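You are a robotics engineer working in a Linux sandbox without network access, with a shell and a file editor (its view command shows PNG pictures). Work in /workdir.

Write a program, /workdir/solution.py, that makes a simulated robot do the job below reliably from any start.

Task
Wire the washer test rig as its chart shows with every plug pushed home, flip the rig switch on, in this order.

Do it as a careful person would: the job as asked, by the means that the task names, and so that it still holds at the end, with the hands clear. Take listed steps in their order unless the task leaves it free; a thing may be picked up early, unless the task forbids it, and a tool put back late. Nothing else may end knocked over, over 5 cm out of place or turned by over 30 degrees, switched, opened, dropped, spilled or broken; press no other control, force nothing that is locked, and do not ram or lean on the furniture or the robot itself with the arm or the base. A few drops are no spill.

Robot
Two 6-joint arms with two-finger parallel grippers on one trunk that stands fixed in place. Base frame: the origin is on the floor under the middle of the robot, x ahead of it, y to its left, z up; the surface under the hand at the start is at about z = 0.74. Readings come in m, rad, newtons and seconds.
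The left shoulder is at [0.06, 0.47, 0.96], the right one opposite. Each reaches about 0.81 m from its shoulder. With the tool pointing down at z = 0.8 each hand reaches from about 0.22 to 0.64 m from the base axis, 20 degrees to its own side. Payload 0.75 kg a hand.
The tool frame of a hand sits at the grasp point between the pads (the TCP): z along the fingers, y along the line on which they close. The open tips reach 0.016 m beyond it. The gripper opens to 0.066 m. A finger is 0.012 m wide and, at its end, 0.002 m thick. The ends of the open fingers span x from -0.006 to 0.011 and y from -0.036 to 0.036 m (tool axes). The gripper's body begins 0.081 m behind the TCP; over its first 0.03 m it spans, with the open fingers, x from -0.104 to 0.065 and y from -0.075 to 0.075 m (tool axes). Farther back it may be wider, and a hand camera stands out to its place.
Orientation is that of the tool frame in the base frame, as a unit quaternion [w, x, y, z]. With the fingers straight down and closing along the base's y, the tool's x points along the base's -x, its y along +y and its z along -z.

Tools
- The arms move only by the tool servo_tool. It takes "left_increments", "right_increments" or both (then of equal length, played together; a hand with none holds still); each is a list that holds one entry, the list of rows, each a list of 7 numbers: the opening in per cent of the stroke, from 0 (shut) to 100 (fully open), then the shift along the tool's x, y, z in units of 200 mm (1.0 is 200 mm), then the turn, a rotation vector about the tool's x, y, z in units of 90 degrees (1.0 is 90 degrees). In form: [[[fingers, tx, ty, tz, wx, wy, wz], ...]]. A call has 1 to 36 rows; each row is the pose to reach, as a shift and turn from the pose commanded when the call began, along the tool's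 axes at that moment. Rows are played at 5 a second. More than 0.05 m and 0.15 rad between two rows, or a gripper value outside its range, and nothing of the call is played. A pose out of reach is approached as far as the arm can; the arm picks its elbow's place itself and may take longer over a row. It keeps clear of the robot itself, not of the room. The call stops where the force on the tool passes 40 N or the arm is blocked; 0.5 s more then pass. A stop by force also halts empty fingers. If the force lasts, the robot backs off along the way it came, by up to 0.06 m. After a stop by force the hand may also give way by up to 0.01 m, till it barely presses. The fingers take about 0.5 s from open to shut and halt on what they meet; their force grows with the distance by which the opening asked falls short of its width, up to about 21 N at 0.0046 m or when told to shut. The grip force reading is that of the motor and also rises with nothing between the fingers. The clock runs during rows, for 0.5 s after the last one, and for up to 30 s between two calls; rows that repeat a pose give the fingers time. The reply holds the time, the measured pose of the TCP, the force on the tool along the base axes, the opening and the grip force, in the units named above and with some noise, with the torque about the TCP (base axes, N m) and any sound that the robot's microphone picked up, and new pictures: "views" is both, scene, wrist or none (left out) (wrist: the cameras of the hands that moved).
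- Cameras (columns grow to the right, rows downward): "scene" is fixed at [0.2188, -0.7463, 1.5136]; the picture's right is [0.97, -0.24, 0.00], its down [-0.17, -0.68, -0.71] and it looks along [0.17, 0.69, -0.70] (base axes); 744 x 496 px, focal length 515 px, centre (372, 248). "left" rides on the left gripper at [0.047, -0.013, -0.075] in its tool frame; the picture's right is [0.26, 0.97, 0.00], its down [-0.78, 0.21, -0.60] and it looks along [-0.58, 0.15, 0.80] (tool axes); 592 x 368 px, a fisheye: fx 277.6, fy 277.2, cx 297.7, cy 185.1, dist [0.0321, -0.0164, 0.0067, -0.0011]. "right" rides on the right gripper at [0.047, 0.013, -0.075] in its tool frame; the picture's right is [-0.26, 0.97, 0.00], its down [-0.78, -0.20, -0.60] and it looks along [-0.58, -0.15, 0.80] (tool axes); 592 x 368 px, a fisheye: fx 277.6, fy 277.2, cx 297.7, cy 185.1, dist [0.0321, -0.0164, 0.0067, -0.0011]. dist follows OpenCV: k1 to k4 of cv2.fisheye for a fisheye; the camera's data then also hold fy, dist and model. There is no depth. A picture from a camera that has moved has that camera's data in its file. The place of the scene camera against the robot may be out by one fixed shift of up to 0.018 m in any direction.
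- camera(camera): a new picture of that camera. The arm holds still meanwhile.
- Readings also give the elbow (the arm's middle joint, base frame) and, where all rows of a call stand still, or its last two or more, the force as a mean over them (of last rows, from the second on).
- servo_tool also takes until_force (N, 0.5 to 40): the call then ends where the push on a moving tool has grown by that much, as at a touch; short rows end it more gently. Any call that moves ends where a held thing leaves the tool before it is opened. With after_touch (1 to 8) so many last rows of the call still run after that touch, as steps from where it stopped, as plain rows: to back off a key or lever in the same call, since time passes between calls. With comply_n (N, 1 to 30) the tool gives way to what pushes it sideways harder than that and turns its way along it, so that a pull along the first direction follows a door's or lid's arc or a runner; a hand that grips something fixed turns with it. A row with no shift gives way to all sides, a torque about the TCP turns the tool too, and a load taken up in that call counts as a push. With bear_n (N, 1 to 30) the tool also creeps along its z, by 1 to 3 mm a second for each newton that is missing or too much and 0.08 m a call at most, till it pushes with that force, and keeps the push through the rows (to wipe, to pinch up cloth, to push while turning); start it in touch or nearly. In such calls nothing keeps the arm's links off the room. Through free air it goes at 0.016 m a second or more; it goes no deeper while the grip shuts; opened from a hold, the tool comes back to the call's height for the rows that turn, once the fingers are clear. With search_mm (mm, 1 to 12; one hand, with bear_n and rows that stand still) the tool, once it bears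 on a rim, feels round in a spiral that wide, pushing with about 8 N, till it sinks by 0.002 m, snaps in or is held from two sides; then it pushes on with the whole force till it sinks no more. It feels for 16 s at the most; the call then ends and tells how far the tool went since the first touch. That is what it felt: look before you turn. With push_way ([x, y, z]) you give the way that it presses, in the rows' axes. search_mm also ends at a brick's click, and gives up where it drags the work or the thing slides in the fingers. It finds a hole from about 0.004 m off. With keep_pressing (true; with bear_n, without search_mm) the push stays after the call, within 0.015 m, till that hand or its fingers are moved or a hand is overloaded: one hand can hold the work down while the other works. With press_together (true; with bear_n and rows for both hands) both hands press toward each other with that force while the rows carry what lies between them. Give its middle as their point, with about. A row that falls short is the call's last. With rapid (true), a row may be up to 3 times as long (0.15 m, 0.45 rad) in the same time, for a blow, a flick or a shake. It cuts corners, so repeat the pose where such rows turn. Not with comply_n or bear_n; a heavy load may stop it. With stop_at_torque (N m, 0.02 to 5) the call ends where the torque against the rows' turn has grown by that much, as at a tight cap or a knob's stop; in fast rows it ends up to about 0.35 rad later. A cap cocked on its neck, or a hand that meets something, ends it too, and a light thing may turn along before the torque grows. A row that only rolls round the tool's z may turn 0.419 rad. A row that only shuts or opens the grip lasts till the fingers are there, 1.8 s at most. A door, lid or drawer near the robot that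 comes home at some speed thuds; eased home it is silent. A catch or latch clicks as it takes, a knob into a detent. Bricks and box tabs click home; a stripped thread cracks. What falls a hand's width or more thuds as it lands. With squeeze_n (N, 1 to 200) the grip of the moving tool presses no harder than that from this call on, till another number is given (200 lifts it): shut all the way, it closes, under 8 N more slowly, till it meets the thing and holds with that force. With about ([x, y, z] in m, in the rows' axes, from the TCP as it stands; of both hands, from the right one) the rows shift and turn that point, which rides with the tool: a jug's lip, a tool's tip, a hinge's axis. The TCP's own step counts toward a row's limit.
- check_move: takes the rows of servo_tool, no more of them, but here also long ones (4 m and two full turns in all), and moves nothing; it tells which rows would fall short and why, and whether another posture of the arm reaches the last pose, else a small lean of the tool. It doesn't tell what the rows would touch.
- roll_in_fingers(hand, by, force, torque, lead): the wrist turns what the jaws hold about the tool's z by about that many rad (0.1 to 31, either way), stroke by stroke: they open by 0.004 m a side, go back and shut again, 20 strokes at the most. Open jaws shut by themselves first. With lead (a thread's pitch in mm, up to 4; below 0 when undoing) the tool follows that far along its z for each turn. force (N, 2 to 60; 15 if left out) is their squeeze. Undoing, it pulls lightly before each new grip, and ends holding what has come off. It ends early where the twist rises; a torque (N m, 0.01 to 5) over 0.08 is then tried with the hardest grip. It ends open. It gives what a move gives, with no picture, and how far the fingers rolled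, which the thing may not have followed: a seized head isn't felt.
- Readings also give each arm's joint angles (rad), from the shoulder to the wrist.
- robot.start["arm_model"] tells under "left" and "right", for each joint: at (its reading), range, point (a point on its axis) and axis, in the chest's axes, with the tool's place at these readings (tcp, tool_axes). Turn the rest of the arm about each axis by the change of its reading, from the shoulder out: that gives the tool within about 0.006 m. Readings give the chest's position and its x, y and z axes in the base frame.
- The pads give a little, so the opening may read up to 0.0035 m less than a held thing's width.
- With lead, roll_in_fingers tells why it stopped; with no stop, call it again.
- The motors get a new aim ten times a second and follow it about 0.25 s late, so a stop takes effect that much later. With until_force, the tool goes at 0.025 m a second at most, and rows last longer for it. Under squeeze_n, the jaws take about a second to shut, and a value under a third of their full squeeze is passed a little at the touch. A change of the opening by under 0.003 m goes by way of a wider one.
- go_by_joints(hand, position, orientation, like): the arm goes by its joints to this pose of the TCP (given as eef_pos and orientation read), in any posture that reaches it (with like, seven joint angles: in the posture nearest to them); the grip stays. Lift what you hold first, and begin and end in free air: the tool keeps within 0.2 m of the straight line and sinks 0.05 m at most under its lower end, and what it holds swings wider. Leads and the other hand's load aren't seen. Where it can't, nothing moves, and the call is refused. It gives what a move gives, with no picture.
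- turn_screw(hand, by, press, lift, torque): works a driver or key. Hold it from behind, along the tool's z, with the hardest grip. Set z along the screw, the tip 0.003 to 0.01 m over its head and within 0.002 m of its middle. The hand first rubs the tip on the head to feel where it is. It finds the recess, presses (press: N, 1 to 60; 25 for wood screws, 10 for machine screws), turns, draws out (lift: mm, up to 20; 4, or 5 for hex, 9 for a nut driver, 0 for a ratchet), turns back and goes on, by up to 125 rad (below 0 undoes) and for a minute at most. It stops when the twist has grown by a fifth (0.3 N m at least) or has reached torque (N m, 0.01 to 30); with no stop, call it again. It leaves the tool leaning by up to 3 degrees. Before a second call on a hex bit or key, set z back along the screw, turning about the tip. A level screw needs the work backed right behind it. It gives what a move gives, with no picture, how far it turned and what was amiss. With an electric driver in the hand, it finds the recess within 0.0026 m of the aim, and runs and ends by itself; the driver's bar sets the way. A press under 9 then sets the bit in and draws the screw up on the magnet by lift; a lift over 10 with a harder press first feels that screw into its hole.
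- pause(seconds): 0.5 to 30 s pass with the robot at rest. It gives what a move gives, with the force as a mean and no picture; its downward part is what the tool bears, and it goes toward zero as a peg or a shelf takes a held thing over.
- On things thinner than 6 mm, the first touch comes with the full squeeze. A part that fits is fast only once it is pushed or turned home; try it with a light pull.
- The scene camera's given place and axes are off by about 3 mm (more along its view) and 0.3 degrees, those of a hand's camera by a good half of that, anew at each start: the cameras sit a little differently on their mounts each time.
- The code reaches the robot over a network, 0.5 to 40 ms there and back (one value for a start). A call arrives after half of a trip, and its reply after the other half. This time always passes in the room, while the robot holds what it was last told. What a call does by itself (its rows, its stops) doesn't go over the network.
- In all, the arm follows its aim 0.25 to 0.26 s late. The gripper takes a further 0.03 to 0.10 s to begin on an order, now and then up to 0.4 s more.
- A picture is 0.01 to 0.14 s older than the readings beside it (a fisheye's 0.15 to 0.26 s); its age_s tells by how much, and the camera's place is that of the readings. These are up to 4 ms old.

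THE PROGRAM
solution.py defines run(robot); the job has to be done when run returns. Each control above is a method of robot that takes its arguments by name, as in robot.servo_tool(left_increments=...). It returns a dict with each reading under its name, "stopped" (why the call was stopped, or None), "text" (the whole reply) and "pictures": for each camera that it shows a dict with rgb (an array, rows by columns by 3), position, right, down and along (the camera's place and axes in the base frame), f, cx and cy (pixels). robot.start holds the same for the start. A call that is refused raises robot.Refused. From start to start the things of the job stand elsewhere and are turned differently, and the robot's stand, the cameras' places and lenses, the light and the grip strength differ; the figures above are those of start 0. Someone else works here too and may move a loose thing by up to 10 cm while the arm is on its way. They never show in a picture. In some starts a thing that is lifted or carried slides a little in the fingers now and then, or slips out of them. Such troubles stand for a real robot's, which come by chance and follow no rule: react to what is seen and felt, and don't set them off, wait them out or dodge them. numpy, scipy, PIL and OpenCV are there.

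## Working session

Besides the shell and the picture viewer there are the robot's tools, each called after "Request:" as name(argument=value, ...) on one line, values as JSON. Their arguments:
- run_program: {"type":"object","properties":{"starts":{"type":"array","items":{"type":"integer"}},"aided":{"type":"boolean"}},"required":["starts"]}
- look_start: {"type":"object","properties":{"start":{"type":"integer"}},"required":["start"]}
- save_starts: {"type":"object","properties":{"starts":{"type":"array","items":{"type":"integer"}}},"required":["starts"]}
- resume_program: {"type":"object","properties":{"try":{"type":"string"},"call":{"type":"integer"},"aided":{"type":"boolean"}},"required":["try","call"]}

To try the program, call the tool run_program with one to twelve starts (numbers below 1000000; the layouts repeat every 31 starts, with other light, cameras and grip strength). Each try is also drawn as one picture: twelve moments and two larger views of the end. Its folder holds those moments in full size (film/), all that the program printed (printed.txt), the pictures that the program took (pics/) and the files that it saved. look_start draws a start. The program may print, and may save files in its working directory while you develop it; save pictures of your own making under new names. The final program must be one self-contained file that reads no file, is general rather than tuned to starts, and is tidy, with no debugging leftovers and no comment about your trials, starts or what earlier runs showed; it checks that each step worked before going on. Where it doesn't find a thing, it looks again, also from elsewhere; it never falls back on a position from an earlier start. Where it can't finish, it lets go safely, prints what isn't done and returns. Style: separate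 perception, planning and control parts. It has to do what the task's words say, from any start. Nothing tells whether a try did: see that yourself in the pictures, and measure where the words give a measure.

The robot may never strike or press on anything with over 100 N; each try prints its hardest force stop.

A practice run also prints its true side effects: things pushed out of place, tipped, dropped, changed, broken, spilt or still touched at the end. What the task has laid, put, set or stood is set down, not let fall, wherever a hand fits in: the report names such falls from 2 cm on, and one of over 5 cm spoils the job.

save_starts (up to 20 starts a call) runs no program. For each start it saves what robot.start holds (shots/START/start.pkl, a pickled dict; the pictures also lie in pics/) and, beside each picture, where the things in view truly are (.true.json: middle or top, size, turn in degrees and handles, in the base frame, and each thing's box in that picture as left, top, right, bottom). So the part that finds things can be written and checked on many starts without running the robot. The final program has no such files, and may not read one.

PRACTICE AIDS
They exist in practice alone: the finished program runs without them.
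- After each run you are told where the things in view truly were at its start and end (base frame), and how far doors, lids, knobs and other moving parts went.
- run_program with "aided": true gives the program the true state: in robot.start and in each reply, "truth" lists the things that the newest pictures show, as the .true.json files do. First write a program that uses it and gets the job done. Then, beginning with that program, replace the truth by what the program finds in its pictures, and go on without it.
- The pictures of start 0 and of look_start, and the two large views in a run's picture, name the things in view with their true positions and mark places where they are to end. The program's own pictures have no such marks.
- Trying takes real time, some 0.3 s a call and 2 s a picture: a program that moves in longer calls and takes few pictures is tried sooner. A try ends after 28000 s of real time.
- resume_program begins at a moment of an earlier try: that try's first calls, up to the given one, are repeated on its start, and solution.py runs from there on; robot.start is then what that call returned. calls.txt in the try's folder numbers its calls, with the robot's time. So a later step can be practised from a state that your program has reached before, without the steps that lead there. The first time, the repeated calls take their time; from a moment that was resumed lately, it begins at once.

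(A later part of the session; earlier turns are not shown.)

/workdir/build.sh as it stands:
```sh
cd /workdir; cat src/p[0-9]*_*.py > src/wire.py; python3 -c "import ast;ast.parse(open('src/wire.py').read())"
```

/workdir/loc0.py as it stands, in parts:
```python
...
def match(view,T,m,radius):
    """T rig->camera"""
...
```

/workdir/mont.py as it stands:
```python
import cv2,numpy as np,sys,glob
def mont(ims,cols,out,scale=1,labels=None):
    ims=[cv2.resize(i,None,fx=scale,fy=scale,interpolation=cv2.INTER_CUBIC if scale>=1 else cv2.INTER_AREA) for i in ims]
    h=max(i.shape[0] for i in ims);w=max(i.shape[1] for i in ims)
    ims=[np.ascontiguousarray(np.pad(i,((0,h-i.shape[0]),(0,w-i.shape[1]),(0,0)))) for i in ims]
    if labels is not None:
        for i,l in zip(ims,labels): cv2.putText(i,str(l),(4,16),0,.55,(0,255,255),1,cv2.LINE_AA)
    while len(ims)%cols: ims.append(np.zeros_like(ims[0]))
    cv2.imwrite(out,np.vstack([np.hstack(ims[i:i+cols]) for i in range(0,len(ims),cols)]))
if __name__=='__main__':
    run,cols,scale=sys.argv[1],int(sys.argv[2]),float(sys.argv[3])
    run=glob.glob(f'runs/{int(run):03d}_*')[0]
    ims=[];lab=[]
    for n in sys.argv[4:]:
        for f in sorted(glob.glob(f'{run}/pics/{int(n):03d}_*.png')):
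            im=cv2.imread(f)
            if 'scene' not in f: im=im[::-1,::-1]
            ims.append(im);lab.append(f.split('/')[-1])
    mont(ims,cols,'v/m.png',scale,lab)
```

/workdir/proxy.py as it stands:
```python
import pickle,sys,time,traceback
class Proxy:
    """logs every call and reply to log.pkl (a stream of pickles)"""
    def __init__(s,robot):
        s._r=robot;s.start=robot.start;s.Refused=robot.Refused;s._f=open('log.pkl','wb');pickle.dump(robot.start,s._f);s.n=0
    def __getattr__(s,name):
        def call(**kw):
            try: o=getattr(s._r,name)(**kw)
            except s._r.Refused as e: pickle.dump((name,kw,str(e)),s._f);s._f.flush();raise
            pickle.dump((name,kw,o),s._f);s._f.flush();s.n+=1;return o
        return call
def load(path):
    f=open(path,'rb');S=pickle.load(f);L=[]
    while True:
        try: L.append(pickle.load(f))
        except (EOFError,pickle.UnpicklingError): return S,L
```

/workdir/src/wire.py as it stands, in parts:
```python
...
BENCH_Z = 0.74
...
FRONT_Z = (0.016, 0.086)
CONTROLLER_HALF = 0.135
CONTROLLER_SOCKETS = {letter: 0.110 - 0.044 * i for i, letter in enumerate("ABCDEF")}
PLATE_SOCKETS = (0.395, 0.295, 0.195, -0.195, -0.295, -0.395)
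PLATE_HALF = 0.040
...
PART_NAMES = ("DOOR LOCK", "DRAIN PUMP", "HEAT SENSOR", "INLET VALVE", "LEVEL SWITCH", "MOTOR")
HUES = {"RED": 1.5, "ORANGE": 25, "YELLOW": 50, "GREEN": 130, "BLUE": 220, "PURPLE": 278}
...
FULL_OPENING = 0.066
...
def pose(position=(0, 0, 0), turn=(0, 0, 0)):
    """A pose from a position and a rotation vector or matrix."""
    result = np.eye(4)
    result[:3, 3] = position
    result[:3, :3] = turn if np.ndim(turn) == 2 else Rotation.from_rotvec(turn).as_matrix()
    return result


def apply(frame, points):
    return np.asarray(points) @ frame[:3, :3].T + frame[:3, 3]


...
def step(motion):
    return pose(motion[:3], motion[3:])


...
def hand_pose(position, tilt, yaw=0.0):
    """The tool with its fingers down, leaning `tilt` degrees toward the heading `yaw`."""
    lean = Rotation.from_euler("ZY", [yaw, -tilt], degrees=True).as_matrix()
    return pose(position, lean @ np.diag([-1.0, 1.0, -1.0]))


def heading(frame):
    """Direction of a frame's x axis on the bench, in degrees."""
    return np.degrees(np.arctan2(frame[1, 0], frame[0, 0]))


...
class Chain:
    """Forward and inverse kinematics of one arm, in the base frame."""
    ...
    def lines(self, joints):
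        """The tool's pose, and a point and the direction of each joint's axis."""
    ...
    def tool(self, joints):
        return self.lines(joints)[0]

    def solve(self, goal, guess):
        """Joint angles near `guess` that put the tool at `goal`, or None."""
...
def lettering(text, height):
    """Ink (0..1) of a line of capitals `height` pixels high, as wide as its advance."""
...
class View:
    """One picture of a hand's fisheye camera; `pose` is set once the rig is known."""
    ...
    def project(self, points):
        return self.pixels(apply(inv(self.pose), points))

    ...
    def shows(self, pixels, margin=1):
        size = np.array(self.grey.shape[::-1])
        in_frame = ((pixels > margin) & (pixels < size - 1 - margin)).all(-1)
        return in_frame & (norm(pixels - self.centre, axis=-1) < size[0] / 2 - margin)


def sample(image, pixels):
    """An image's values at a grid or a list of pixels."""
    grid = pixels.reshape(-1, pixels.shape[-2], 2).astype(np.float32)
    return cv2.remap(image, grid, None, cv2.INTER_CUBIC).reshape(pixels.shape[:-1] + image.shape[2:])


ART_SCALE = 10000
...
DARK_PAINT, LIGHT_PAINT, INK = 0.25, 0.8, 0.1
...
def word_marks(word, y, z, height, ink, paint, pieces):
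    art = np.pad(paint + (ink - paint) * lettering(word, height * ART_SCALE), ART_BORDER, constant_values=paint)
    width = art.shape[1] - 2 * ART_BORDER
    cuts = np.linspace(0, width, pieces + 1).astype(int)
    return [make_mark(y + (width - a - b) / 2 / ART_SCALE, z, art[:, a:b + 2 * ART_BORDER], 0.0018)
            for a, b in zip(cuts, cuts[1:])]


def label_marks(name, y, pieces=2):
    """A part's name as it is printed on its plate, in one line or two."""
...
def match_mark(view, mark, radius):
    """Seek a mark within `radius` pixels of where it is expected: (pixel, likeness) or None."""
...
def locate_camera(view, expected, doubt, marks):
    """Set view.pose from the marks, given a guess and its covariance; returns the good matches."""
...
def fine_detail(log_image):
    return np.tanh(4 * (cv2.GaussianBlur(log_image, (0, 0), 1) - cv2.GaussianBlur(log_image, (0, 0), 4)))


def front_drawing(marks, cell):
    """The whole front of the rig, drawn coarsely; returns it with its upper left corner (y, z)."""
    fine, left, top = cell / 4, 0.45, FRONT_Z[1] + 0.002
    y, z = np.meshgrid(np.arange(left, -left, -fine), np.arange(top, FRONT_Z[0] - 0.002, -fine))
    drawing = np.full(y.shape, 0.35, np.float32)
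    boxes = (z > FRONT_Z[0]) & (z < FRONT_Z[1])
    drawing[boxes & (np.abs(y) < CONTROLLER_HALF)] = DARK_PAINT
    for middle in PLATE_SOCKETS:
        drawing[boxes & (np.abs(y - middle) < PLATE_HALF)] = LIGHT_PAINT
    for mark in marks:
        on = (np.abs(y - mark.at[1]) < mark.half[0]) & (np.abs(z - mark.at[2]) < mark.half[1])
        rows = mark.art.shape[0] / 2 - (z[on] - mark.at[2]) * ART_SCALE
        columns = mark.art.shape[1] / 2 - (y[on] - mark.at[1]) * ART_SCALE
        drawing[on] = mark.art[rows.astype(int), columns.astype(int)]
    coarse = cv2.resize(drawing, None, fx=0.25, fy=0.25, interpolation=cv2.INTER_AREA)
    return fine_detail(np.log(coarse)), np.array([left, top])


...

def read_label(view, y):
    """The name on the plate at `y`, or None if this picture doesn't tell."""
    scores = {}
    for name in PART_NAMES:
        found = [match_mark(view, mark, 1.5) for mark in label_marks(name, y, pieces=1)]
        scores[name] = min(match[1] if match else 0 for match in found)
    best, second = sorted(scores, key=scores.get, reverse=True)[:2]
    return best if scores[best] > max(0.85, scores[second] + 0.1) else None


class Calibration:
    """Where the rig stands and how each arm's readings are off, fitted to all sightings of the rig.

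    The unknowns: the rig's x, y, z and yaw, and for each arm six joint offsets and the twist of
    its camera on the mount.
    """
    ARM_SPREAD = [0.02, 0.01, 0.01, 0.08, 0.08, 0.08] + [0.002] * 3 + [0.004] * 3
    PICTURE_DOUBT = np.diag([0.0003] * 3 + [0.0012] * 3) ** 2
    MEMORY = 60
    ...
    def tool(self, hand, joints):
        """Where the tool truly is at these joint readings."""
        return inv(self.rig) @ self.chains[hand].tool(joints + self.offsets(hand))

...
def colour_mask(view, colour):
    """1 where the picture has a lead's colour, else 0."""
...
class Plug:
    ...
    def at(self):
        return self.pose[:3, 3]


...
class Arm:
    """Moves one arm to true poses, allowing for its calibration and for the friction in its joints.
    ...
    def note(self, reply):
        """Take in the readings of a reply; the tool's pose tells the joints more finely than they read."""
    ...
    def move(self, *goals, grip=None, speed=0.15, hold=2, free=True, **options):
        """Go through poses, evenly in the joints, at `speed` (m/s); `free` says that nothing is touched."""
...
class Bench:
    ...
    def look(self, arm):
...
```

View /workdir/v/m.png

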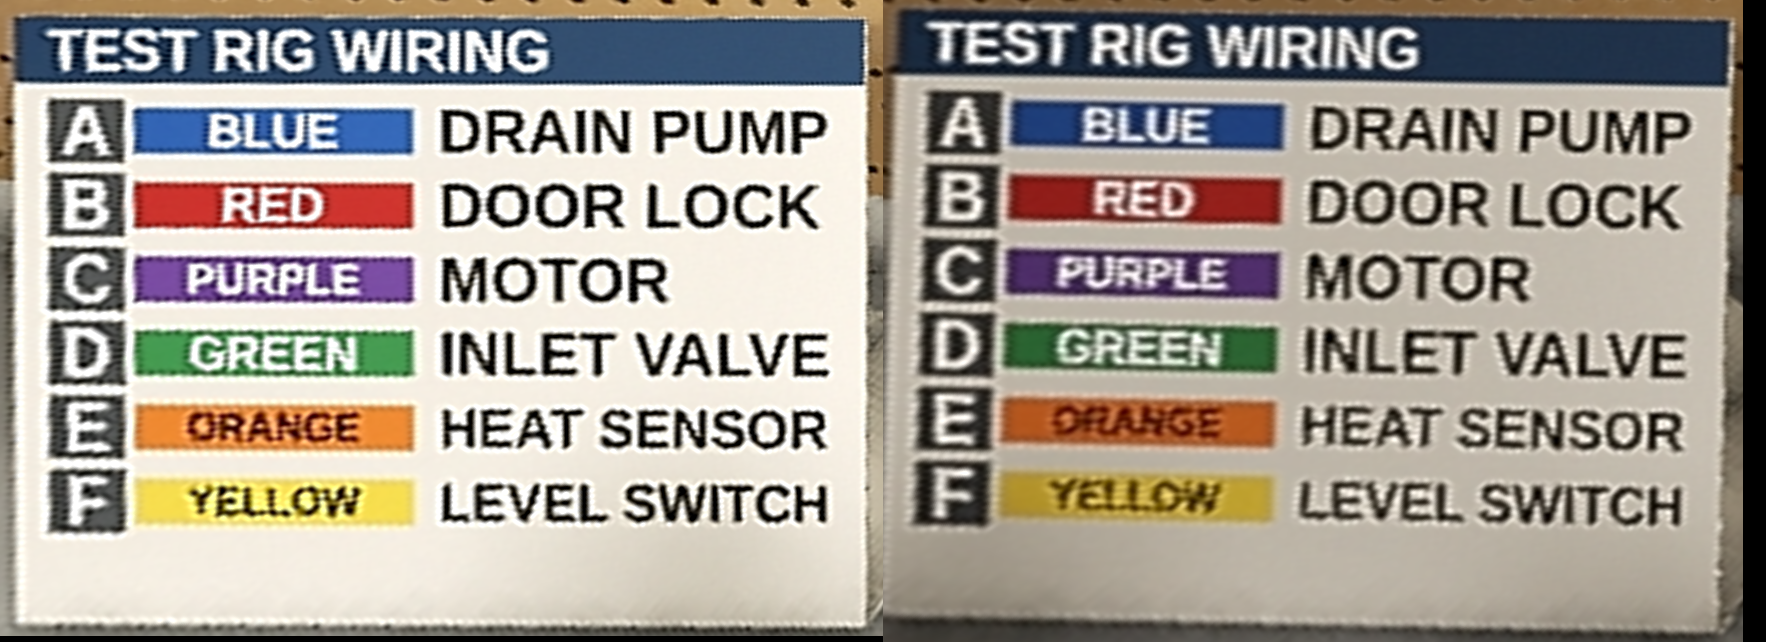

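```bash
cd /workdir; python3 - <<'E'
import re
s=open('src/p2_rig.py').read()
a=s.index('def front_drawing');b=s.index('def read_label')
new='''def coarse_drawing(boxes, marks, cell):
    """A face drawn coarsely from its boxes (y from, y to, z from, z to, paint) and its marks.

    Returns the drawing and its upper left corner (y, z).
    """
    right, left, bottom, top = (pick(box[i] for box in boxes) for i, pick in enumerate((min, max, min, max)))
    y, z = np.meshgrid(np.arange(left + cell, right - cell, -cell / 4), np.arange(top + cell, bottom - cell, -cell / 4))
    drawing = np.full(y.shape, 0.35, np.float32)
    for y_from, y_to, z_from, z_to, paint in boxes:
        drawing[(y > y_from) & (y < y_to) & (z > z_from) & (z < z_to)] = paint
    for mark in marks:
        on = (np.abs(y - mark.at[1]) < mark.half[0]) & (np.abs(z - mark.at[2]) < mark.half[1])
        rows = mark.art.shape[0] / 2 - (z[on] - mark.at[2]) * ART_SCALE
        columns = mark.art.shape[1] / 2 - (y[on] - mark.at[1]) * ART_SCALE
        drawing[on] = mark.art[rows.astype(int), columns.astype(int)]
    coarse = cv2.resize(drawing, None, fx=0.25, fy=0.25, interpolation=cv2.INTER_AREA)
    return fine_detail(np.log(coarse)), np.array([left, top]) + cell


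def search_face(view, boxes, marks, planes, cell, slack):
    """Sweep planes of the base frame for a face, which may lie `slack` (y, z) off their origins.

    Sets view.pose, in the face's frame, and returns the matches.
    """
    drawing, corner = coarse_drawing(boxes, marks, cell)
    log_grey = np.log(cv2.GaussianBlur(view.grey, (0, 0), 0.6) + 15)
    y, z = np.meshgrid(*[np.arange(edge + room, edge - cell * size - room, -cell)
                         for edge, room, size in zip(corner, slack, drawing.shape[::-1])])
    wall = np.stack([0 * y, y, z], -1).astype(np.float32)
    guesses = []
    for plane in planes:
        pixels = view.pixels(apply((inv(view.read) @ plane).astype(np.float32), wall))
        seen = fine_detail(sample(log_grey, pixels)) * view.shows(pixels, 6)
        _, score, _, place = cv2.minMaxLoc(cv2.matchTemplate(seen, drawing, cv2.TM_CCORR))
        guesses.append((score, plane @ pose([0, *(slack - np.array(place) * cell)])))
    results = []
    for _, face in sorted(guesses, key=lambda guess: -guess[0])[:8]:
        matches = locate_camera(view, inv(face) @ view.read, np.diag([0.012] * 3 + [0.04] * 3) ** 2, marks)
        results.append((matches, view.pose))
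    matches, view.pose = max(results, key=lambda result: len(result[0].points))
    return matches


def search_rig(view, marks):
    """Seek the rig's front anywhere before the robot."""
    boxes = [(-CONTROLLER_HALF, CONTROLLER_HALF, *FRONT_Z, DARK_PAINT)]
    boxes += [(y - PLATE_HALF, y + PLATE_HALF, *FRONT_Z, LIGHT_PAINT) for y in PLATE_SOCKETS]
    planes = [pose([x, 0, BENCH_Z], [0, 0, yaw])
              for x in np.arange(0.42, 0.66, 0.015) for yaw in np.radians(np.arange(-20, 21, 2))]
    return search_face(view, boxes, marks, planes, 0.002, (0.3, 0.02))


def best_name(view, marks_of, radius, least):
    """The part's name whose marks clearly suit the picture best, or None."""
    scores = {}
    for name in PART_NAMES:
        found = [match_mark(view, mark, radius) for mark in marks_of(name)]
        scores[name] = min(match[1] if match else 0 for match in found)
    best, second = sorted(scores, key=scores.get, reverse=True)[:2]
    return best if scores[best] > max(least, scores[second] + 0.1) else None


'''
s=s[:a]+new+s[b:]
a=s.index('def read_label');b=s.index('class Calibration')
s=s[:a]+'''def read_label(view, y):
    """The name on the plate at `y`, or None if this picture doesn't tell."""
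    return best_name(view, lambda name: label_marks(name, y, pieces=1), 1.5, 0.85)


'''+s[b:]
open('src/p2_rig.py','w').write(s)
E
cat > src/p4_chart.py <<'E'
# ======================================================================================
# Perception: the chart
# ======================================================================================
# On the chart's face, from the middle of its foot: rows of a letter, a colour bar and a part's name.
CHART_HALF, CHART_HEIGHT, CHART_LEAN = 0.21, 0.298, 30
CHART_ROWS = {letter: 0.2425 - 0.0371 * i for i, letter in enumerate(CONTROLLER_SOCKETS)}
CHART_TILE, CHART_BAR, CHART_NAME = (0.159, 0.196), (0.014, 0.1535), (-0.195, 0.0015)


def line_width(text, height):
    return lettering(text, 100).shape[1] * height / 100


def line_marks(text, left, z, height, ink, paint, pieces):
    return word_marks(text, left - line_width(text, height) / 2, z, height, ink, paint, pieces)


def chart_name_marks(name, z):
    height = min(0.0214, (CHART_NAME[1] - CHART_NAME[0]) / line_width(name, 1))
    return line_marks(name, CHART_NAME[1], z, height, INK, LIGHT_PAINT, 3)[:2]


def search_chart(view):
    """Seek the chart behind the rig by its title and its letters; sets view.pose in its frame."""
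    boxes = [(-CHART_HALF, CHART_HALF, 0.035, 0.265, LIGHT_PAINT), (-CHART_HALF, CHART_HALF, 0.265, CHART_HEIGHT, DARK_PAINT)]
    marks = line_marks("TEST RIG WIRING", 0.197, 0.2825, 0.0197, LIGHT_PAINT, DARK_PAINT, 6)
    for letter, z in CHART_ROWS.items():
        boxes += [(*CHART_TILE, z - 0.0155, z + 0.0155, DARK_PAINT), (*CHART_BAR, z - 0.0115, z + 0.0115, 0.45),
                  (*CHART_NAME, z - 0.0107, z + 0.0107, 0.5)]
        marks += word_marks(letter, np.mean(CHART_TILE), z, 0.0214, LIGHT_PAINT, DARK_PAINT, 1)
    planes = [pose([x, 0, BENCH_Z], Rotation.from_euler("ZY", [yaw, CHART_LEAN], degrees=True).as_matrix())
              for x in np.arange(0.62, 0.86, 0.02) for yaw in range(-20, 21, 4)]
    return search_face(view, boxes, marks, planes, 0.003, (0.3, 0.05))


def read_chart(picture, camera, white):
    """The colours and the parts' names, each by letter, that a picture from `camera` shows clearly."""
    view = View(picture)
    view.read, view.white = camera, white
    colours, names = {}, {}
    if len(search_chart(view).points) < 6:
        return colours, names
    masks = {colour: colour_mask(view, colour) for colour in HUES}
    for letter, z in CHART_ROWS.items():
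        bar = view.project(np.array([[0, y, z] for y in np.linspace(*CHART_BAR, 30)[[2, 3, 4, -5, -4, -3]]]))
        shares = {colour: sample(mask, bar).mean() for colour, mask in masks.items()}
        if max(shares.values()) > 0.8:
            colours[letter] = max(shares, key=shares.get)
        if name := best_name(view, lambda part: chart_name_marks(part, z), 5, 0.75):
            names[letter] = name
    return colours, names


E
sh build.sh; cat > t3.py <<'E'
import sys;sys.path.insert(0,'src')
from wire import *
import wire
import pickle,time
np.set_printoptions(suppress=True,linewidth=200,precision=2)
V=pickle.load(open('views6.pkl','rb'))
for st in (2,5,14,22):
    S,L=pickle.load(open(f'runs/006_start{st}/log.pkl','rb'))
    rig=pickle.load(open('rigs0.pkl','rb'))
    for s,k,v in V:
        if s!=st or k not in (2,3,4,25,26,27): continue
        h=L[k][0];pic=L[k][3]['pictures'][h];t=time.time()
        w=View(pic);m=search_chart(w);C=w.read@inv(w.pose)
        c,n=read_chart(pic,w.read,v.white)
        print(st,k,len(m.points),C[:3,3],round(heading(C)),''.join(a+b[0].lower() for a,b in c.items()),' '.join(a+b[:2].lower() for a,b in n.items()),'%.1f'%(time.time()-t))
E
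python3 t3.py
```

```text
2 2 0 [ 0.75 -0.13  0.7 ] -4   2.3
2 3 9 [0.73 0.13 0.76] -6 AbBrCpDgEoFy Adr Bdo Cmo Din Ehe Fle 3.9
2 4 1 [ 0.64 -0.32  0.7 ] -3   2.5
2 25 12 [0.75 0.14 0.73] -4 AbBrCpDgEoFy Cmo Din Ehe Fle 4.4
2 26 5 [0.74 0.14 0.74] -5   2.9
2 27 7 [0.75 0.14 0.74] -4   3.7
5 2 0 [0.67 0.05 0.69] 4   1.9
5 3 10 [0.69 0.05 0.72] 1 AbBrCpDgEoFy Cmo Ehe Fle 3.3
5 4 1 [ 0.6  -0.27  0.67] 2   2.0
5 25 10 [0.72 0.01 0.73] 4 AbBrCpDgEoFy Ehe Fle 3.6
5 26 5 [0.72 0.01 0.75] 0   2.7
5 27 0 [0.6  0.13 0.75] 12   1.6
14 2 0 [0.72 0.05 0.71] -20   2.0
14 3 6 [0.69 0.07 0.74] -11 AbBrEoFy Adr Bdo Cmo Din Ehe 3.2
14 4 0 [ 0.68 -0.14  0.71] 0   2.1
14 25 11 [0.69 0.07 0.75] -5 AbBrCpDgEoFy Ehe Fle 4.0
14 26 5 [0.69 0.07 0.74] -4   3.1
14 27 6 [0.7  0.08 0.74] -7 Fy  3.6
22 2 0 [ 0.7  -0.27  0.71] 20   2.1
22 3 2 [0.73 0.01 0.69] 15   3.0
22 4 1 [ 0.61 -0.28  0.68] -18   2.1
22 25 9 [ 0.72 -0.    0.74] -3 CpDgEoFy Fle 3.9
22 26 5 [ 0.71 -0.    0.74] -5   3.0
22 27 0 [0.58 0.1  0.74] 20   1.9
```

```bash
cd /workdir; cat > sw1.py <<'E'
import sys;sys.path.insert(0,'src')
from wire import *
import pickle
from mont import mont
np.set_printoptions(suppress=True,linewidth=200,precision=1)
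V=pickle.load(open('views6.pkl','rb'))
ims=[];lab=[]
for st in (2,5,14,22):
    rays=[]
    for s,k,v in V:
        if s!=st: continue
        c=np.array([.035,-.066,.097]);u=v.project(c)
        if not v.shows(u,10) or apply(inv(v.pose),c)[2]<0: continue
        m=colour_mask(v,'RED');d=norm(c-v.pose[:3,3]);r=int(.03/d*277)
        yy,xx=np.nonzero(m);ok=np.hypot(xx-u[0],yy-u[1])<r
        if ok.sum()<.5*(.014/d*277)**2 or d>.3: continue
        u=np.array([xx[ok].mean(),yy[ok].mean()]);rays.append((v.pose[:3,3],v.rays(u)))
        sc=150/r;A=np.array([[-sc,0,150+sc*u[0]],[0,-sc,150+sc*u[1]]])
        if st in (5,2): ims.append(cv2.warpAffine(np.clip(255*(v.rgb[...,::-1]/255.)**.7,0,255).astype(np.uint8),A,(300,300),flags=cv2.INTER_CUBIC));lab.append(f'{s} {k} {v.pose[:3,3]*1000}')
    A=sum(np.eye(3)-np.outer(d,d) for o,d in rays);b=sum((np.eye(3)-np.outer(d,d))@o for o,d in rays);X=np.linalg.solve(A,b)
    print(st,len(rays),X*1000,np.array([norm(np.cross(X-o,d)) for o,d in rays])*1000)
mont(ims,5,'v/m.png',1,lab)
E
python3 sw1.py
```

```text
2 5 [ 31.2 -61.2  93.2] [1.8 3.3 0.5 2.9 1.4]
5 7 [ 29.2 -60.2  94.4] [2.7 1.8 1.4 0.6 1.9 3.9 2.9]
14 9 [ 30.4 -60.1  93.5] [0.3 1.4 3.8 2.5 1.5 0.9 0.4 1.  1. ]
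22 6 [ 29.  -61.2  94.6] [2.  0.9 3.3 0.5 1.3 1.6]
```

View /workdir/v/m.png

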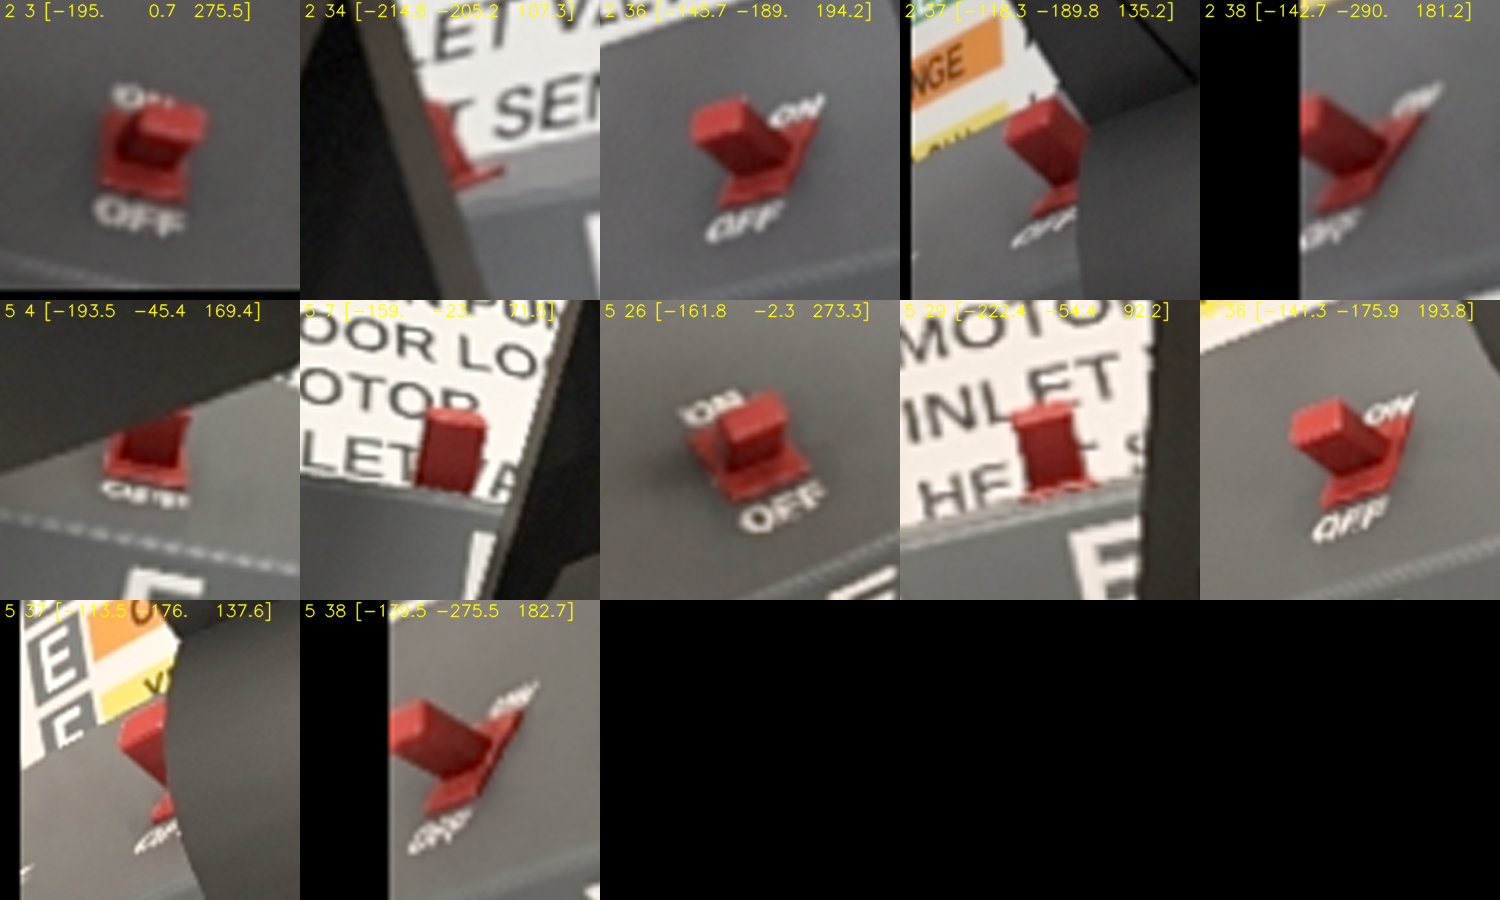

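```bash
cd /workdir; ls runs/008_start2/film; python3 mont.py 8 3 1 5 7 13 14 122 125 126 134 216
```

```text
00_0s.png
01_19s.png
02_36s.png
03_47s.png
04_63s.png
05_79s.png
06_96s.png
07_116s.png
08_140s.png
09_156s.png
10_183s.png
11_208s.png
```

View /workdir/runs/008_start2/film.png

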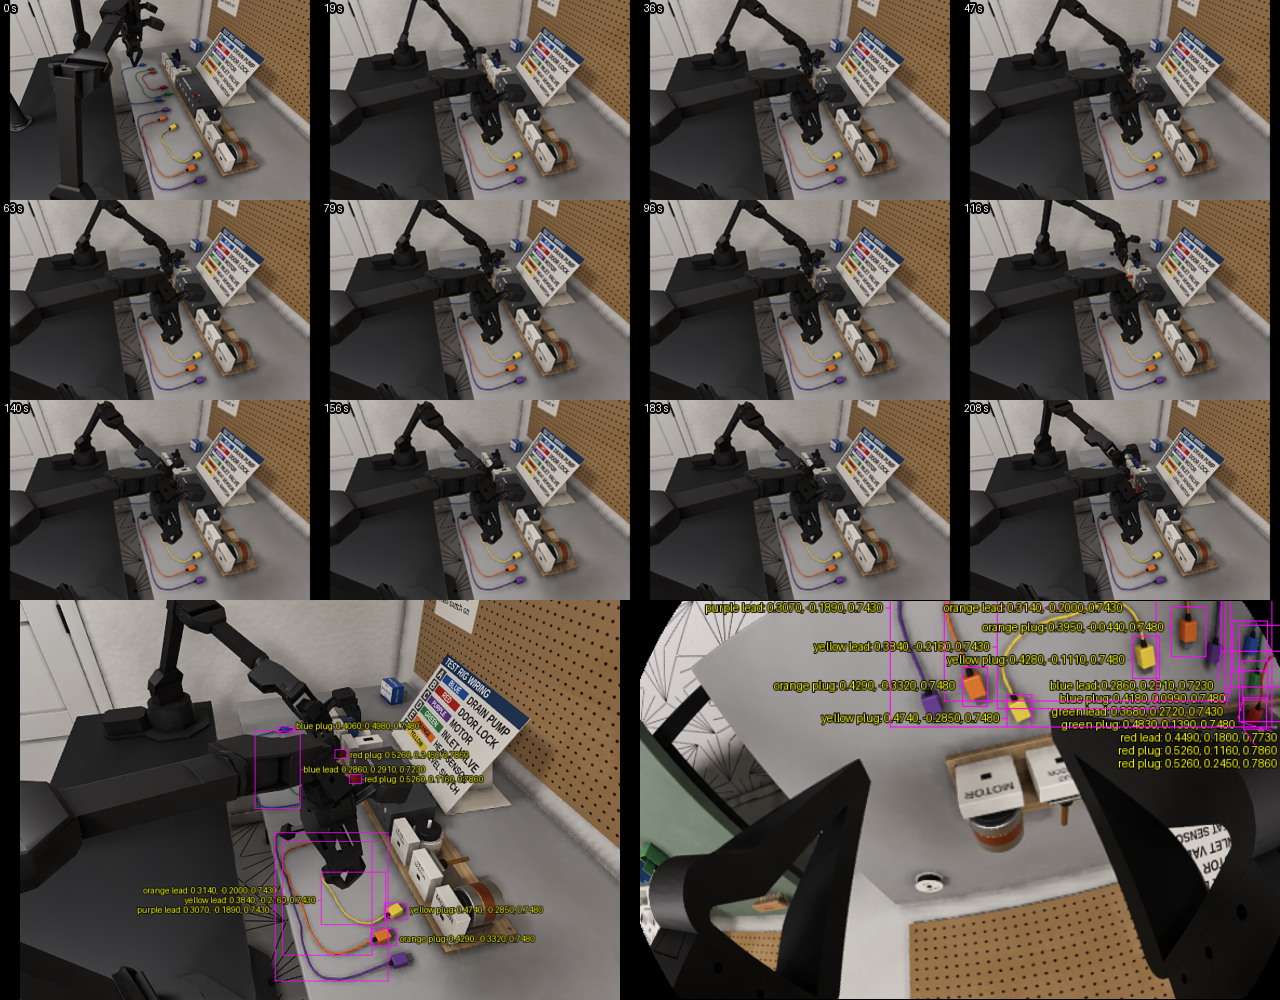

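View /workdir/v/m.png

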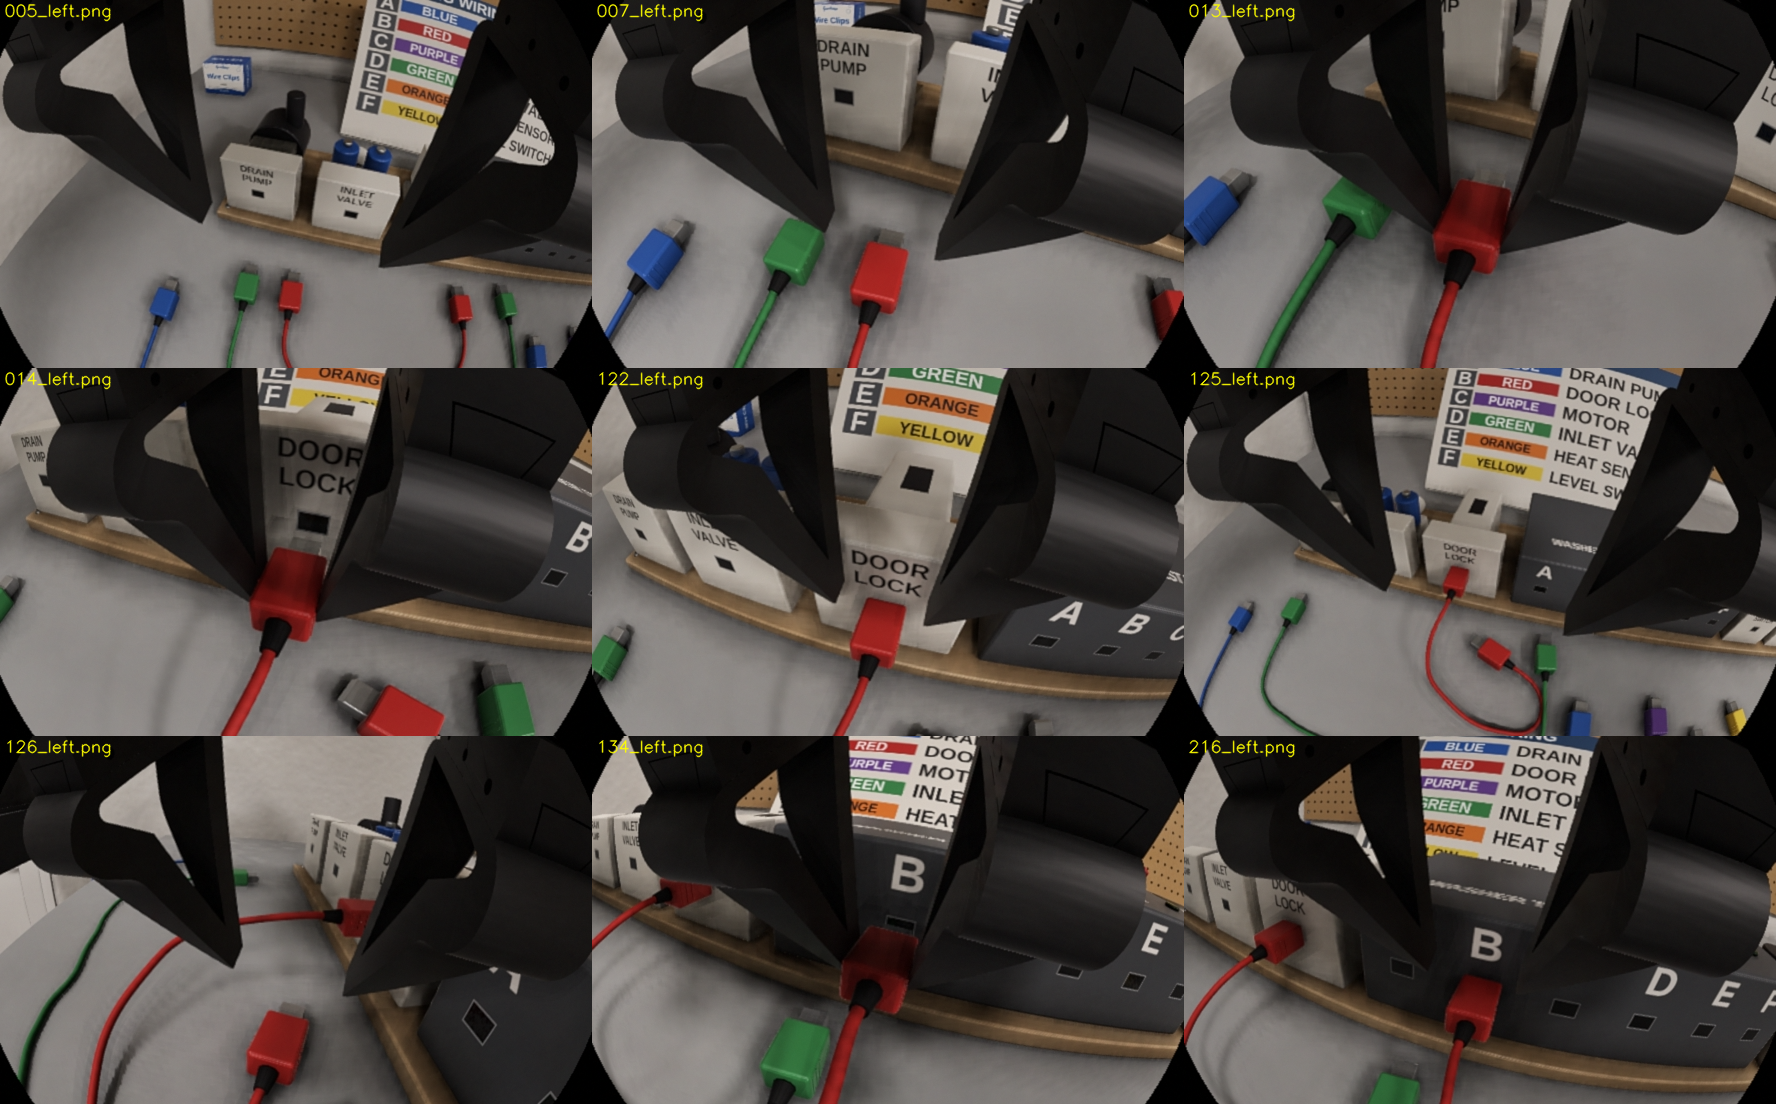

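```bash
cd /workdir; cat > an12.py <<'E'
import sys;sys.path.insert(0,'src')
from wire import *
from proxy import load
np.set_printoptions(suppress=True,linewidth=200,precision=2)
S,L=load('runs/008_start2/log.pkl')
class R: start=S
cal=Calibration({h:Chain(S,h) for h in ('left','right')});A=Arm(R,'left',cal);ch=A.chain
cmd=ch.tool(A.joints);D=[]
for i,(name,kw,o) in enumerate(L):
    if 'left_increments' not in kw: continue
    r=np.array(kw['left_increments'][0][-1][1:])*([.2]*3+[np.pi/2]*3);q0=A.joints
    cmd=cmd@step(r);A.note(o)
    if o['stopped']: cmd=ch.tool(A.joints);continue
    aim=ch.solve(cmd,A.joints);T,p,a=ch.lines(A.joints)
    F=np.array(o['left_force']);M=np.array(o['left_ft_torque'])
    tau=np.cross(a,T[:3,3]-p)@F+a@M
    D.append((i,*(aim-A.joints)*1000,*tau,*(A.joints-q0)*1000))
D=np.array(D)
for j in range(6):
    x,y=D[:,1+j],D[:,7+j];k=np.polyfit(x,y,1);print(j,k*[1000,1],np.std(y-np.polyval(k,x)),np.std(y),x.min(),x.max())
for d in D[-38:-2]: print(int(d[0]),d[1:7].round(1),d[7:13],d[13:].round(1))
E
python3 an12.py
```

```text
0 [-44.5   -0.06] 0.5296896519194256 0.5549807698596081 -16.639140080241035 5.844503630464626
1 [-15.86   0.2 ] 0.785620476696726 0.8323772844571853 -37.086500084975384 18.97027985104982
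2 [-286.12    0.02] 1.4635304919274892 2.736044966269291 -24.31373457980679 13.587610421105234
3 [-4.62  0.15] 0.29969241241200206 0.3014015668375426 -44.05982552470461 6.54385533655677
4 [-67.09   0.94] 1.6281545720945796 1.6926836752015177 -25.64865391945348 15.757131456667794
5 [-0.31  0.01] 0.04039505847428984 0.04044809438299433 -9.841339532138393 34.27816315031135
148 [ -5.7   6.7 -11.4  -9.   -5.2   1.2] [0.05 0.84 3.75 0.65 2.03 0.03] [-0.6  4.4 -8.7 -0.1  6.1 -6.9]
149 [  1.3 -31.6   1.7  -8.3  -7.1   5. ] [ 0.36  0.88 -2.5  -0.26 -1.6   0.02] [ 12.8 -12.   38.7 -24.9 -13.5  43.9]
150 [ -4.6  15.6 -18.2  -3.2  -1.   -6.6] [-0.71 -0.21  2.34  0.28  1.69  0.06] [ -5.   -0.7  -1.2   1.8 -14.5  -6.8]
151 [ -3.   15.4 -19.5  -1.6  10.3  -1.4] [-0.75 -0.12  2.34  0.29  1.51  0.07] [ -3.9   6.5  -9.9   0.2   0.8 -13.8]
152 [ -2.2  12.3 -10.   -5.5   1.4   1.6] [-0.02 -0.88  1.05  0.21  0.9   0.05] [ -0.6   4.8 -14.7   6.9  15.5   4.9]
153 [-5.6 12.5 -1.8 -3.8 -0.9 -3.9] [ 1.14 -2.84 -2.04 -0.14 -0.46  0.05] [  0.4   0.6   5.5  -2.  -10.1 -10.3]
154 [ -7.4  13.5 -11.4 -18.6  -3.9  14.3] [0.72 0.45 4.12 0.72 2.08 0.01] [ -1.1   3.  -10.4  18.6  10.2 -25.1]
155 [  2.8 -33.9   4.3 -10.3  -3.1   7.6] [ 0.52  0.83 -2.5  -0.21 -1.76  0.06] [  9.7 -24.7  35.5 -23.9  -6.7  37.2]
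156 [-3.1 13.  -8.  -7.5 -0.5  2.2] [-0.34  0.51  2.82  0.35  1.44 -0.01] [ -4.5  -0.  -14.   10.    7.4  -8.9]
157 [ -4.   10.8  -6.2 -10.   -7.5   3.4] [-0.44 -0.04  2.43  0.35  1.61  0.08] [-1.4  8.4 -5.6 -3.4 -0.4 -3.5]
158 [-2.9 10.2 -7.1 -5.9 -3.5  3.1] [-0.4  -0.3   1.2   0.05  1.03 -0.03] [-3.5  0.5 -1.2  5.4 -4.8 -2. ]
159 [ -4.5  12.7 -13.3  -1.9   5.   -2.7] [-0.88  0.36  2.65  0.34  1.44  0.07] [-0.1  1.5 -2.6 -1.2  2.7 -1.3]
160 [ -6.8  11.6 -16.    1.8   5.1  -6.5] [-0.22  0.94  3.19  0.46  1.54  0.01] [-0.6  5.1 -5.3 -0.1  1.7 -3. ]
161 [  0.4 -33.9   5.4  -7.5  -6.4   6.4] [ 0.19  1.05 -2.39 -0.26 -1.54  0.05] [ 12.7 -11.8  30.5 -17.9  -6.7  32.4]
162 [  1.  -32.6   4.3  -7.9  -3.8   9.1] [ 0.73  1.35 -1.86 -0.08 -1.4   0.06] [  1.1  -0.6   5.6 -43.2 -14.   24.2]
163 [ -3.2  13.1 -13.5  -2.2   4.9  -1.4] [-0.52  0.01  2.28  0.36  1.44  0.08] [-3.9  0.7 -2.4  3.4 -1.7 -2.9]
164 [ -3.2  12.  -11.5  -1.    5.8   0.3] [-0.68  0.05  2.48  0.25  1.49 -0.02] [-3.   5.  -9.8  2.6  0.6 -8.7]
165 [ -3.5  11.7 -12.8  -3.9   7.9   0.7] [ 0.32 -0.1   3.19  0.53  1.68  0.01] [-2.6  4.2 -6.4  6.8 -0.7 -7.4]
166 [ -4.8  12.5 -13.7  -5.8   5.5  -1.9] [0.15 0.11 3.83 0.58 2.03 0.01] [-1.7  3.1 -6.9  5.8  4.  -4.4]
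167 [-5.7  9.3 -7.5 -7.9 -2.7 -1.6] [-0.58 -0.53  3.19  0.4   1.96  0.02] [ -2.1   7.1 -14.1   2.3   9.8  -7.4]
168 [ -7.8  11.7 -11.   -7.1  -4.1  -4. ] [-0.38 -0.36  3.86  0.5   2.32  0.  ] [-0.8  1.6 -4.4  3.6  3.  -5.1]
169 [ -9.3  12.2 -11.3 -12.   -8.1  -2.8] [0.11 0.13 4.78 0.77 2.69 0.04] [-1.4  3.4 -7.8  9.4  5.7 -8.8]
170 [-10.7  14.9 -15.  -12.6  -8.9  -4.8] [-0.04  0.16  5.53  0.84  3.19  0.04] [-1.4  1.3 -4.4  5.   2.4 -5.5]
171 [-12.1  16.  -17.3 -13.1 -10.3  -6.7] [ 0.93 -0.83  5.46  0.99  3.32  0.09] [-1.5  2.9 -5.9  5.   3.2 -5.6]
172 [-12.5  16.4 -17.9 -10.3  -9.8  -6. ] [ 1.24 -1.55  3.99  0.77  2.75  0.05] [-2.4  3.7 -7.6  1.6  1.3 -8.2]
173 [-11.7  14.5 -13.8 -15.1 -13.8  -1.7] [ 0.72 -1.56  5.74  0.87  3.74 -0.  ] [ -3.6   6.  -12.4   9.3   5.8 -11.8]
174 [-13.8  18.6 -21.2 -15.2 -13.   -3.1] [ 1.17 -0.86  6.47  1.08  3.95  0.02] [-0.7  0.1 -1.   4.6  1.1 -6.2]
175 [-16.6  19.  -21.  -18.  -20.8  -0.9] [ 1.75 -1.98  7.18  1.23  4.68 -0.04] [ 0.   3.8 -8.7  7.3  9.7 -9.7]
177 [-2.6  4.4 -8.3  2.6  1.9 -4.5] [ 0.48 -0.4   1.91  0.26  1.23 -0.06] [-0.3 -0.3  0.   1.3 -0.  -2.5]
178 [ -4.    8.7 -15.2  -0.8   3.6  -4.6] [ 0.03 -0.61  3.49  0.41  2.24 -0.05] [-1.4 -0.  -1.5  7.4  0.3 -7. ]
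179 [ -5.6  12.1 -18.7  -7.7  -0.2  -2. ] [ 0.37  1.97  6.1   0.92  3.08 -0.08] [-1.2  0.8 -4.9 10.9  5.8 -9.7]
180 [ -7.6  13.6 -21.6  -9.   -3.   -5.4] [ 0.89  0.82  7.03  1.1   3.99 -0.05] [-0.9  2.7 -5.7  5.3  4.9 -3.6]
181 [-10.2  15.1 -21.8 -13.4 -11.5  -3.2] [ 1.38  0.62  7.92  1.24  4.6  -0.1 ] [-0.2  2.9 -8.4  8.4 10.6 -9.2]
182 [-10.2  14.6 -21.3 -13.3 -11.6  -3.2] [ 1.43  0.11  7.76  1.25  4.67 -0.08] [ 0.   0.5 -0.5 -0.1  0.1  0. ]
183 [-0.1 -0.6  1.6 -1.9 -1.8  1.9] [ 1.26 -1.88  0.11  0.05  0.38 -0.06] [ 0.1  0.6 -1.6  1.9  1.7 -1.9]
184 [ 0.5 -0.   1.1 -2.1 -0.1  2. ] [ 0.06 -0.67 -0.35 -0.07  0.09 -0.01] [-0.7 -0.6  0.5  0.2 -1.6 -0.1]
```

```bash
cd /workdir; cat > solution.py <<'E'
import sys,os,pickle; sys.path[:0]=['/workdir','/workdir/src']
from wire import *
from proxy import Proxy
def run(robot):
    robot=Proxy(robot);B=Bench(robot);L,R=B.arms['left'],B.arms['right'];out=[]
    def base(T): return inv(B.calibration.rig)@T
    def park(A): A.move(base(hand_pose([.30,A.side*.45,1.02],5)))
    def snap(A,tag,goal,grip):
        A.move(goal,grip=grip,views='wrist');v=B.look(A);out.append((tag,A.hand,v,L.tool,R.tool));return v
    park(R)
    for A in (L,R):
        s=A.side
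        snap(A,'first',base(hand_pose([.36,s*.2,.96],35)),0)
        snap(A,'second',hand_pose([-.15,s*.02,.14],40),0)
        v=snap(A,'chart',hand_pose([-.13,.03,.25],35,-8*s),FULL_OPENING)
        print(read_chart(A.reply['pictures'][A.hand],B.calibration.rig@v.pose,v.white))
        for y in (.08,.25,.42):
            snap(A,'over',hand_pose([-.17,s*y,.17],0),FULL_OPENING)
        if s<0:
            snap(A,'sw',hand_pose([-.01,-.06,.15],30,0),FULL_OPENING)
            snap(A,'sw',hand_pose([.02,-.1,.15],30,60),FULL_OPENING)
            snap(A,'sw',hand_pose([-.05,-.2,.2],20,30),FULL_OPENING)
        park(A)
    for g in (.066,.03):
        L.move(hand_pose([-.15,.08,.15],0),grip=g)
        snap(R,'side',hand_pose([-.15,-.15,.2],55,85),FULL_OPENING)
    L.move(hand_pose([-.15,.08,.15],0,-80),grip=.03);snap(R,'side',hand_pose([-.15,-.15,.2],55,85),FULL_OPENING)
    pickle.dump(out,open('out.pkl','wb'))
E
```

```text
(no output)
```

Request:
run_program(starts=[3])

```text
start 3: the program crashed; ended at 11 s after 4 calls; force stops 0; side effects: none; picture: runs/009_start3/film.png
truly, at the start (base frame, m): blue lead middle [0.269, 0.199, 0.743]; blue plug middle [0.403, 0.004, 0.748], turned -88.0 degrees; blue plug middle [0.392, 0.403, 0.748], turned -88.0 degrees; green lead middle [0.283, 0.201, 0.743]; green plug middle [0.361, 0.044, 0.748], turned -96.0 degrees; green plug middle [0.398, 0.332, 0.748], turned -97.0 degrees; red lead middle [0.304, 0.177, 0.743]; red plug middle [0.399, 0.116, 0.748], turned -70.0 degrees; red plug middle [0.339, 0.285, 0.748], turned -70.0 degrees; yellow lead middle [0.321, -0.273, 0.743]; yellow plug middle [0.406, -0.198, 0.748], turned -101.0 degrees; yellow plug middle [0.372, -0.374, 0.748],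 turned -101.0 degrees; orange lead middle [0.298, -0.309, 0.743]; orange plug middle [0.373, -0.151, 0.748], turned -81.0 degrees; orange plug middle [0.418, -0.438, 0.748], turned -81.0 degrees; purple lead middle [0.256, -0.292, 0.743]
truly, at the end (base frame, m): blue lead middle [0.269, 0.199, 0.743]; blue plug middle [0.403, 0.004, 0.748], turned -88.0 degrees; blue plug middle [0.392, 0.403, 0.748], turned -88.0 degrees; green lead middle [0.283, 0.201, 0.743]; green plug middle [0.361, 0.044, 0.748], turned -96.0 degrees; green plug middle [0.398, 0.332, 0.748], turned -97.0 degrees; red lead middle [0.304, 0.177, 0.743]; red plug middle [0.399, 0.116, 0.748], turned -70.0 degrees; red plug middle [0.339, 0.285, 0.748], turned -70.0 degrees; yellow lead middle [0.321, -0.273, 0.743]; yellow plug middle [0.406, -0.198, 0.748], turned -101.0 degrees; yellow plug middle [0.372, -0.374, 0.748], turned -101.0 degrees; orange lead middle [0.298, -0.309, 0.743]; orange plug middle [0.373, -0.151, 0.748], turned -81.0 degrees; orange plug middle [0.418, -0.438, 0.748], turned -81.0 degrees; purple lead middle [0.256, -0.292, 0.743]
Traceback (most recent call last):
  File "solution.py", line 15, in run
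    v=snap(A,'chart',hand_pose([-.13,.03,.25],35,-8*s),FULL_OPENING)
  File "solution.py", line 9, in snap
    A.move(goal,grip=grip,views='wrist');v=B.look(A);out.append((tag,A.hand,v,L.tool,R.tool));return v
    ~~~~~~^^^^^^^^^^^^^^^^^^^^^^^^^^^^^^
  File "/workdir/src/wire.py", line 870, in move
    if not self.play(aims, grip, **options)["stopped"] and free:
           ~~~~~~~~~^^^^^^^^^^^^^^^^^^^^^^^
  File "/workdir/src/wire.py", line 848, in play
    self.note(self.robot.servo_tool(**{f"{self.hand}_increments": [np.array(rows).tolist()]}, **options))
              ~~~~~~~~~~~~~~~~~~~~~^^^^^^^^^^^^^^^^^^^^^^^^^^^^^^^^^^^^^^^^^^^^^^^^^^^^^^^^^^^^^^^^^^^^^
  File "/workdir/proxy.py", line 8, in call
    try: o=getattr(s._r,name)(**kw)
           ~~~~~~~~~~~~~~~~~~^^^^^^
Refused: row 1 steps farther than a row can; nothing moved
```

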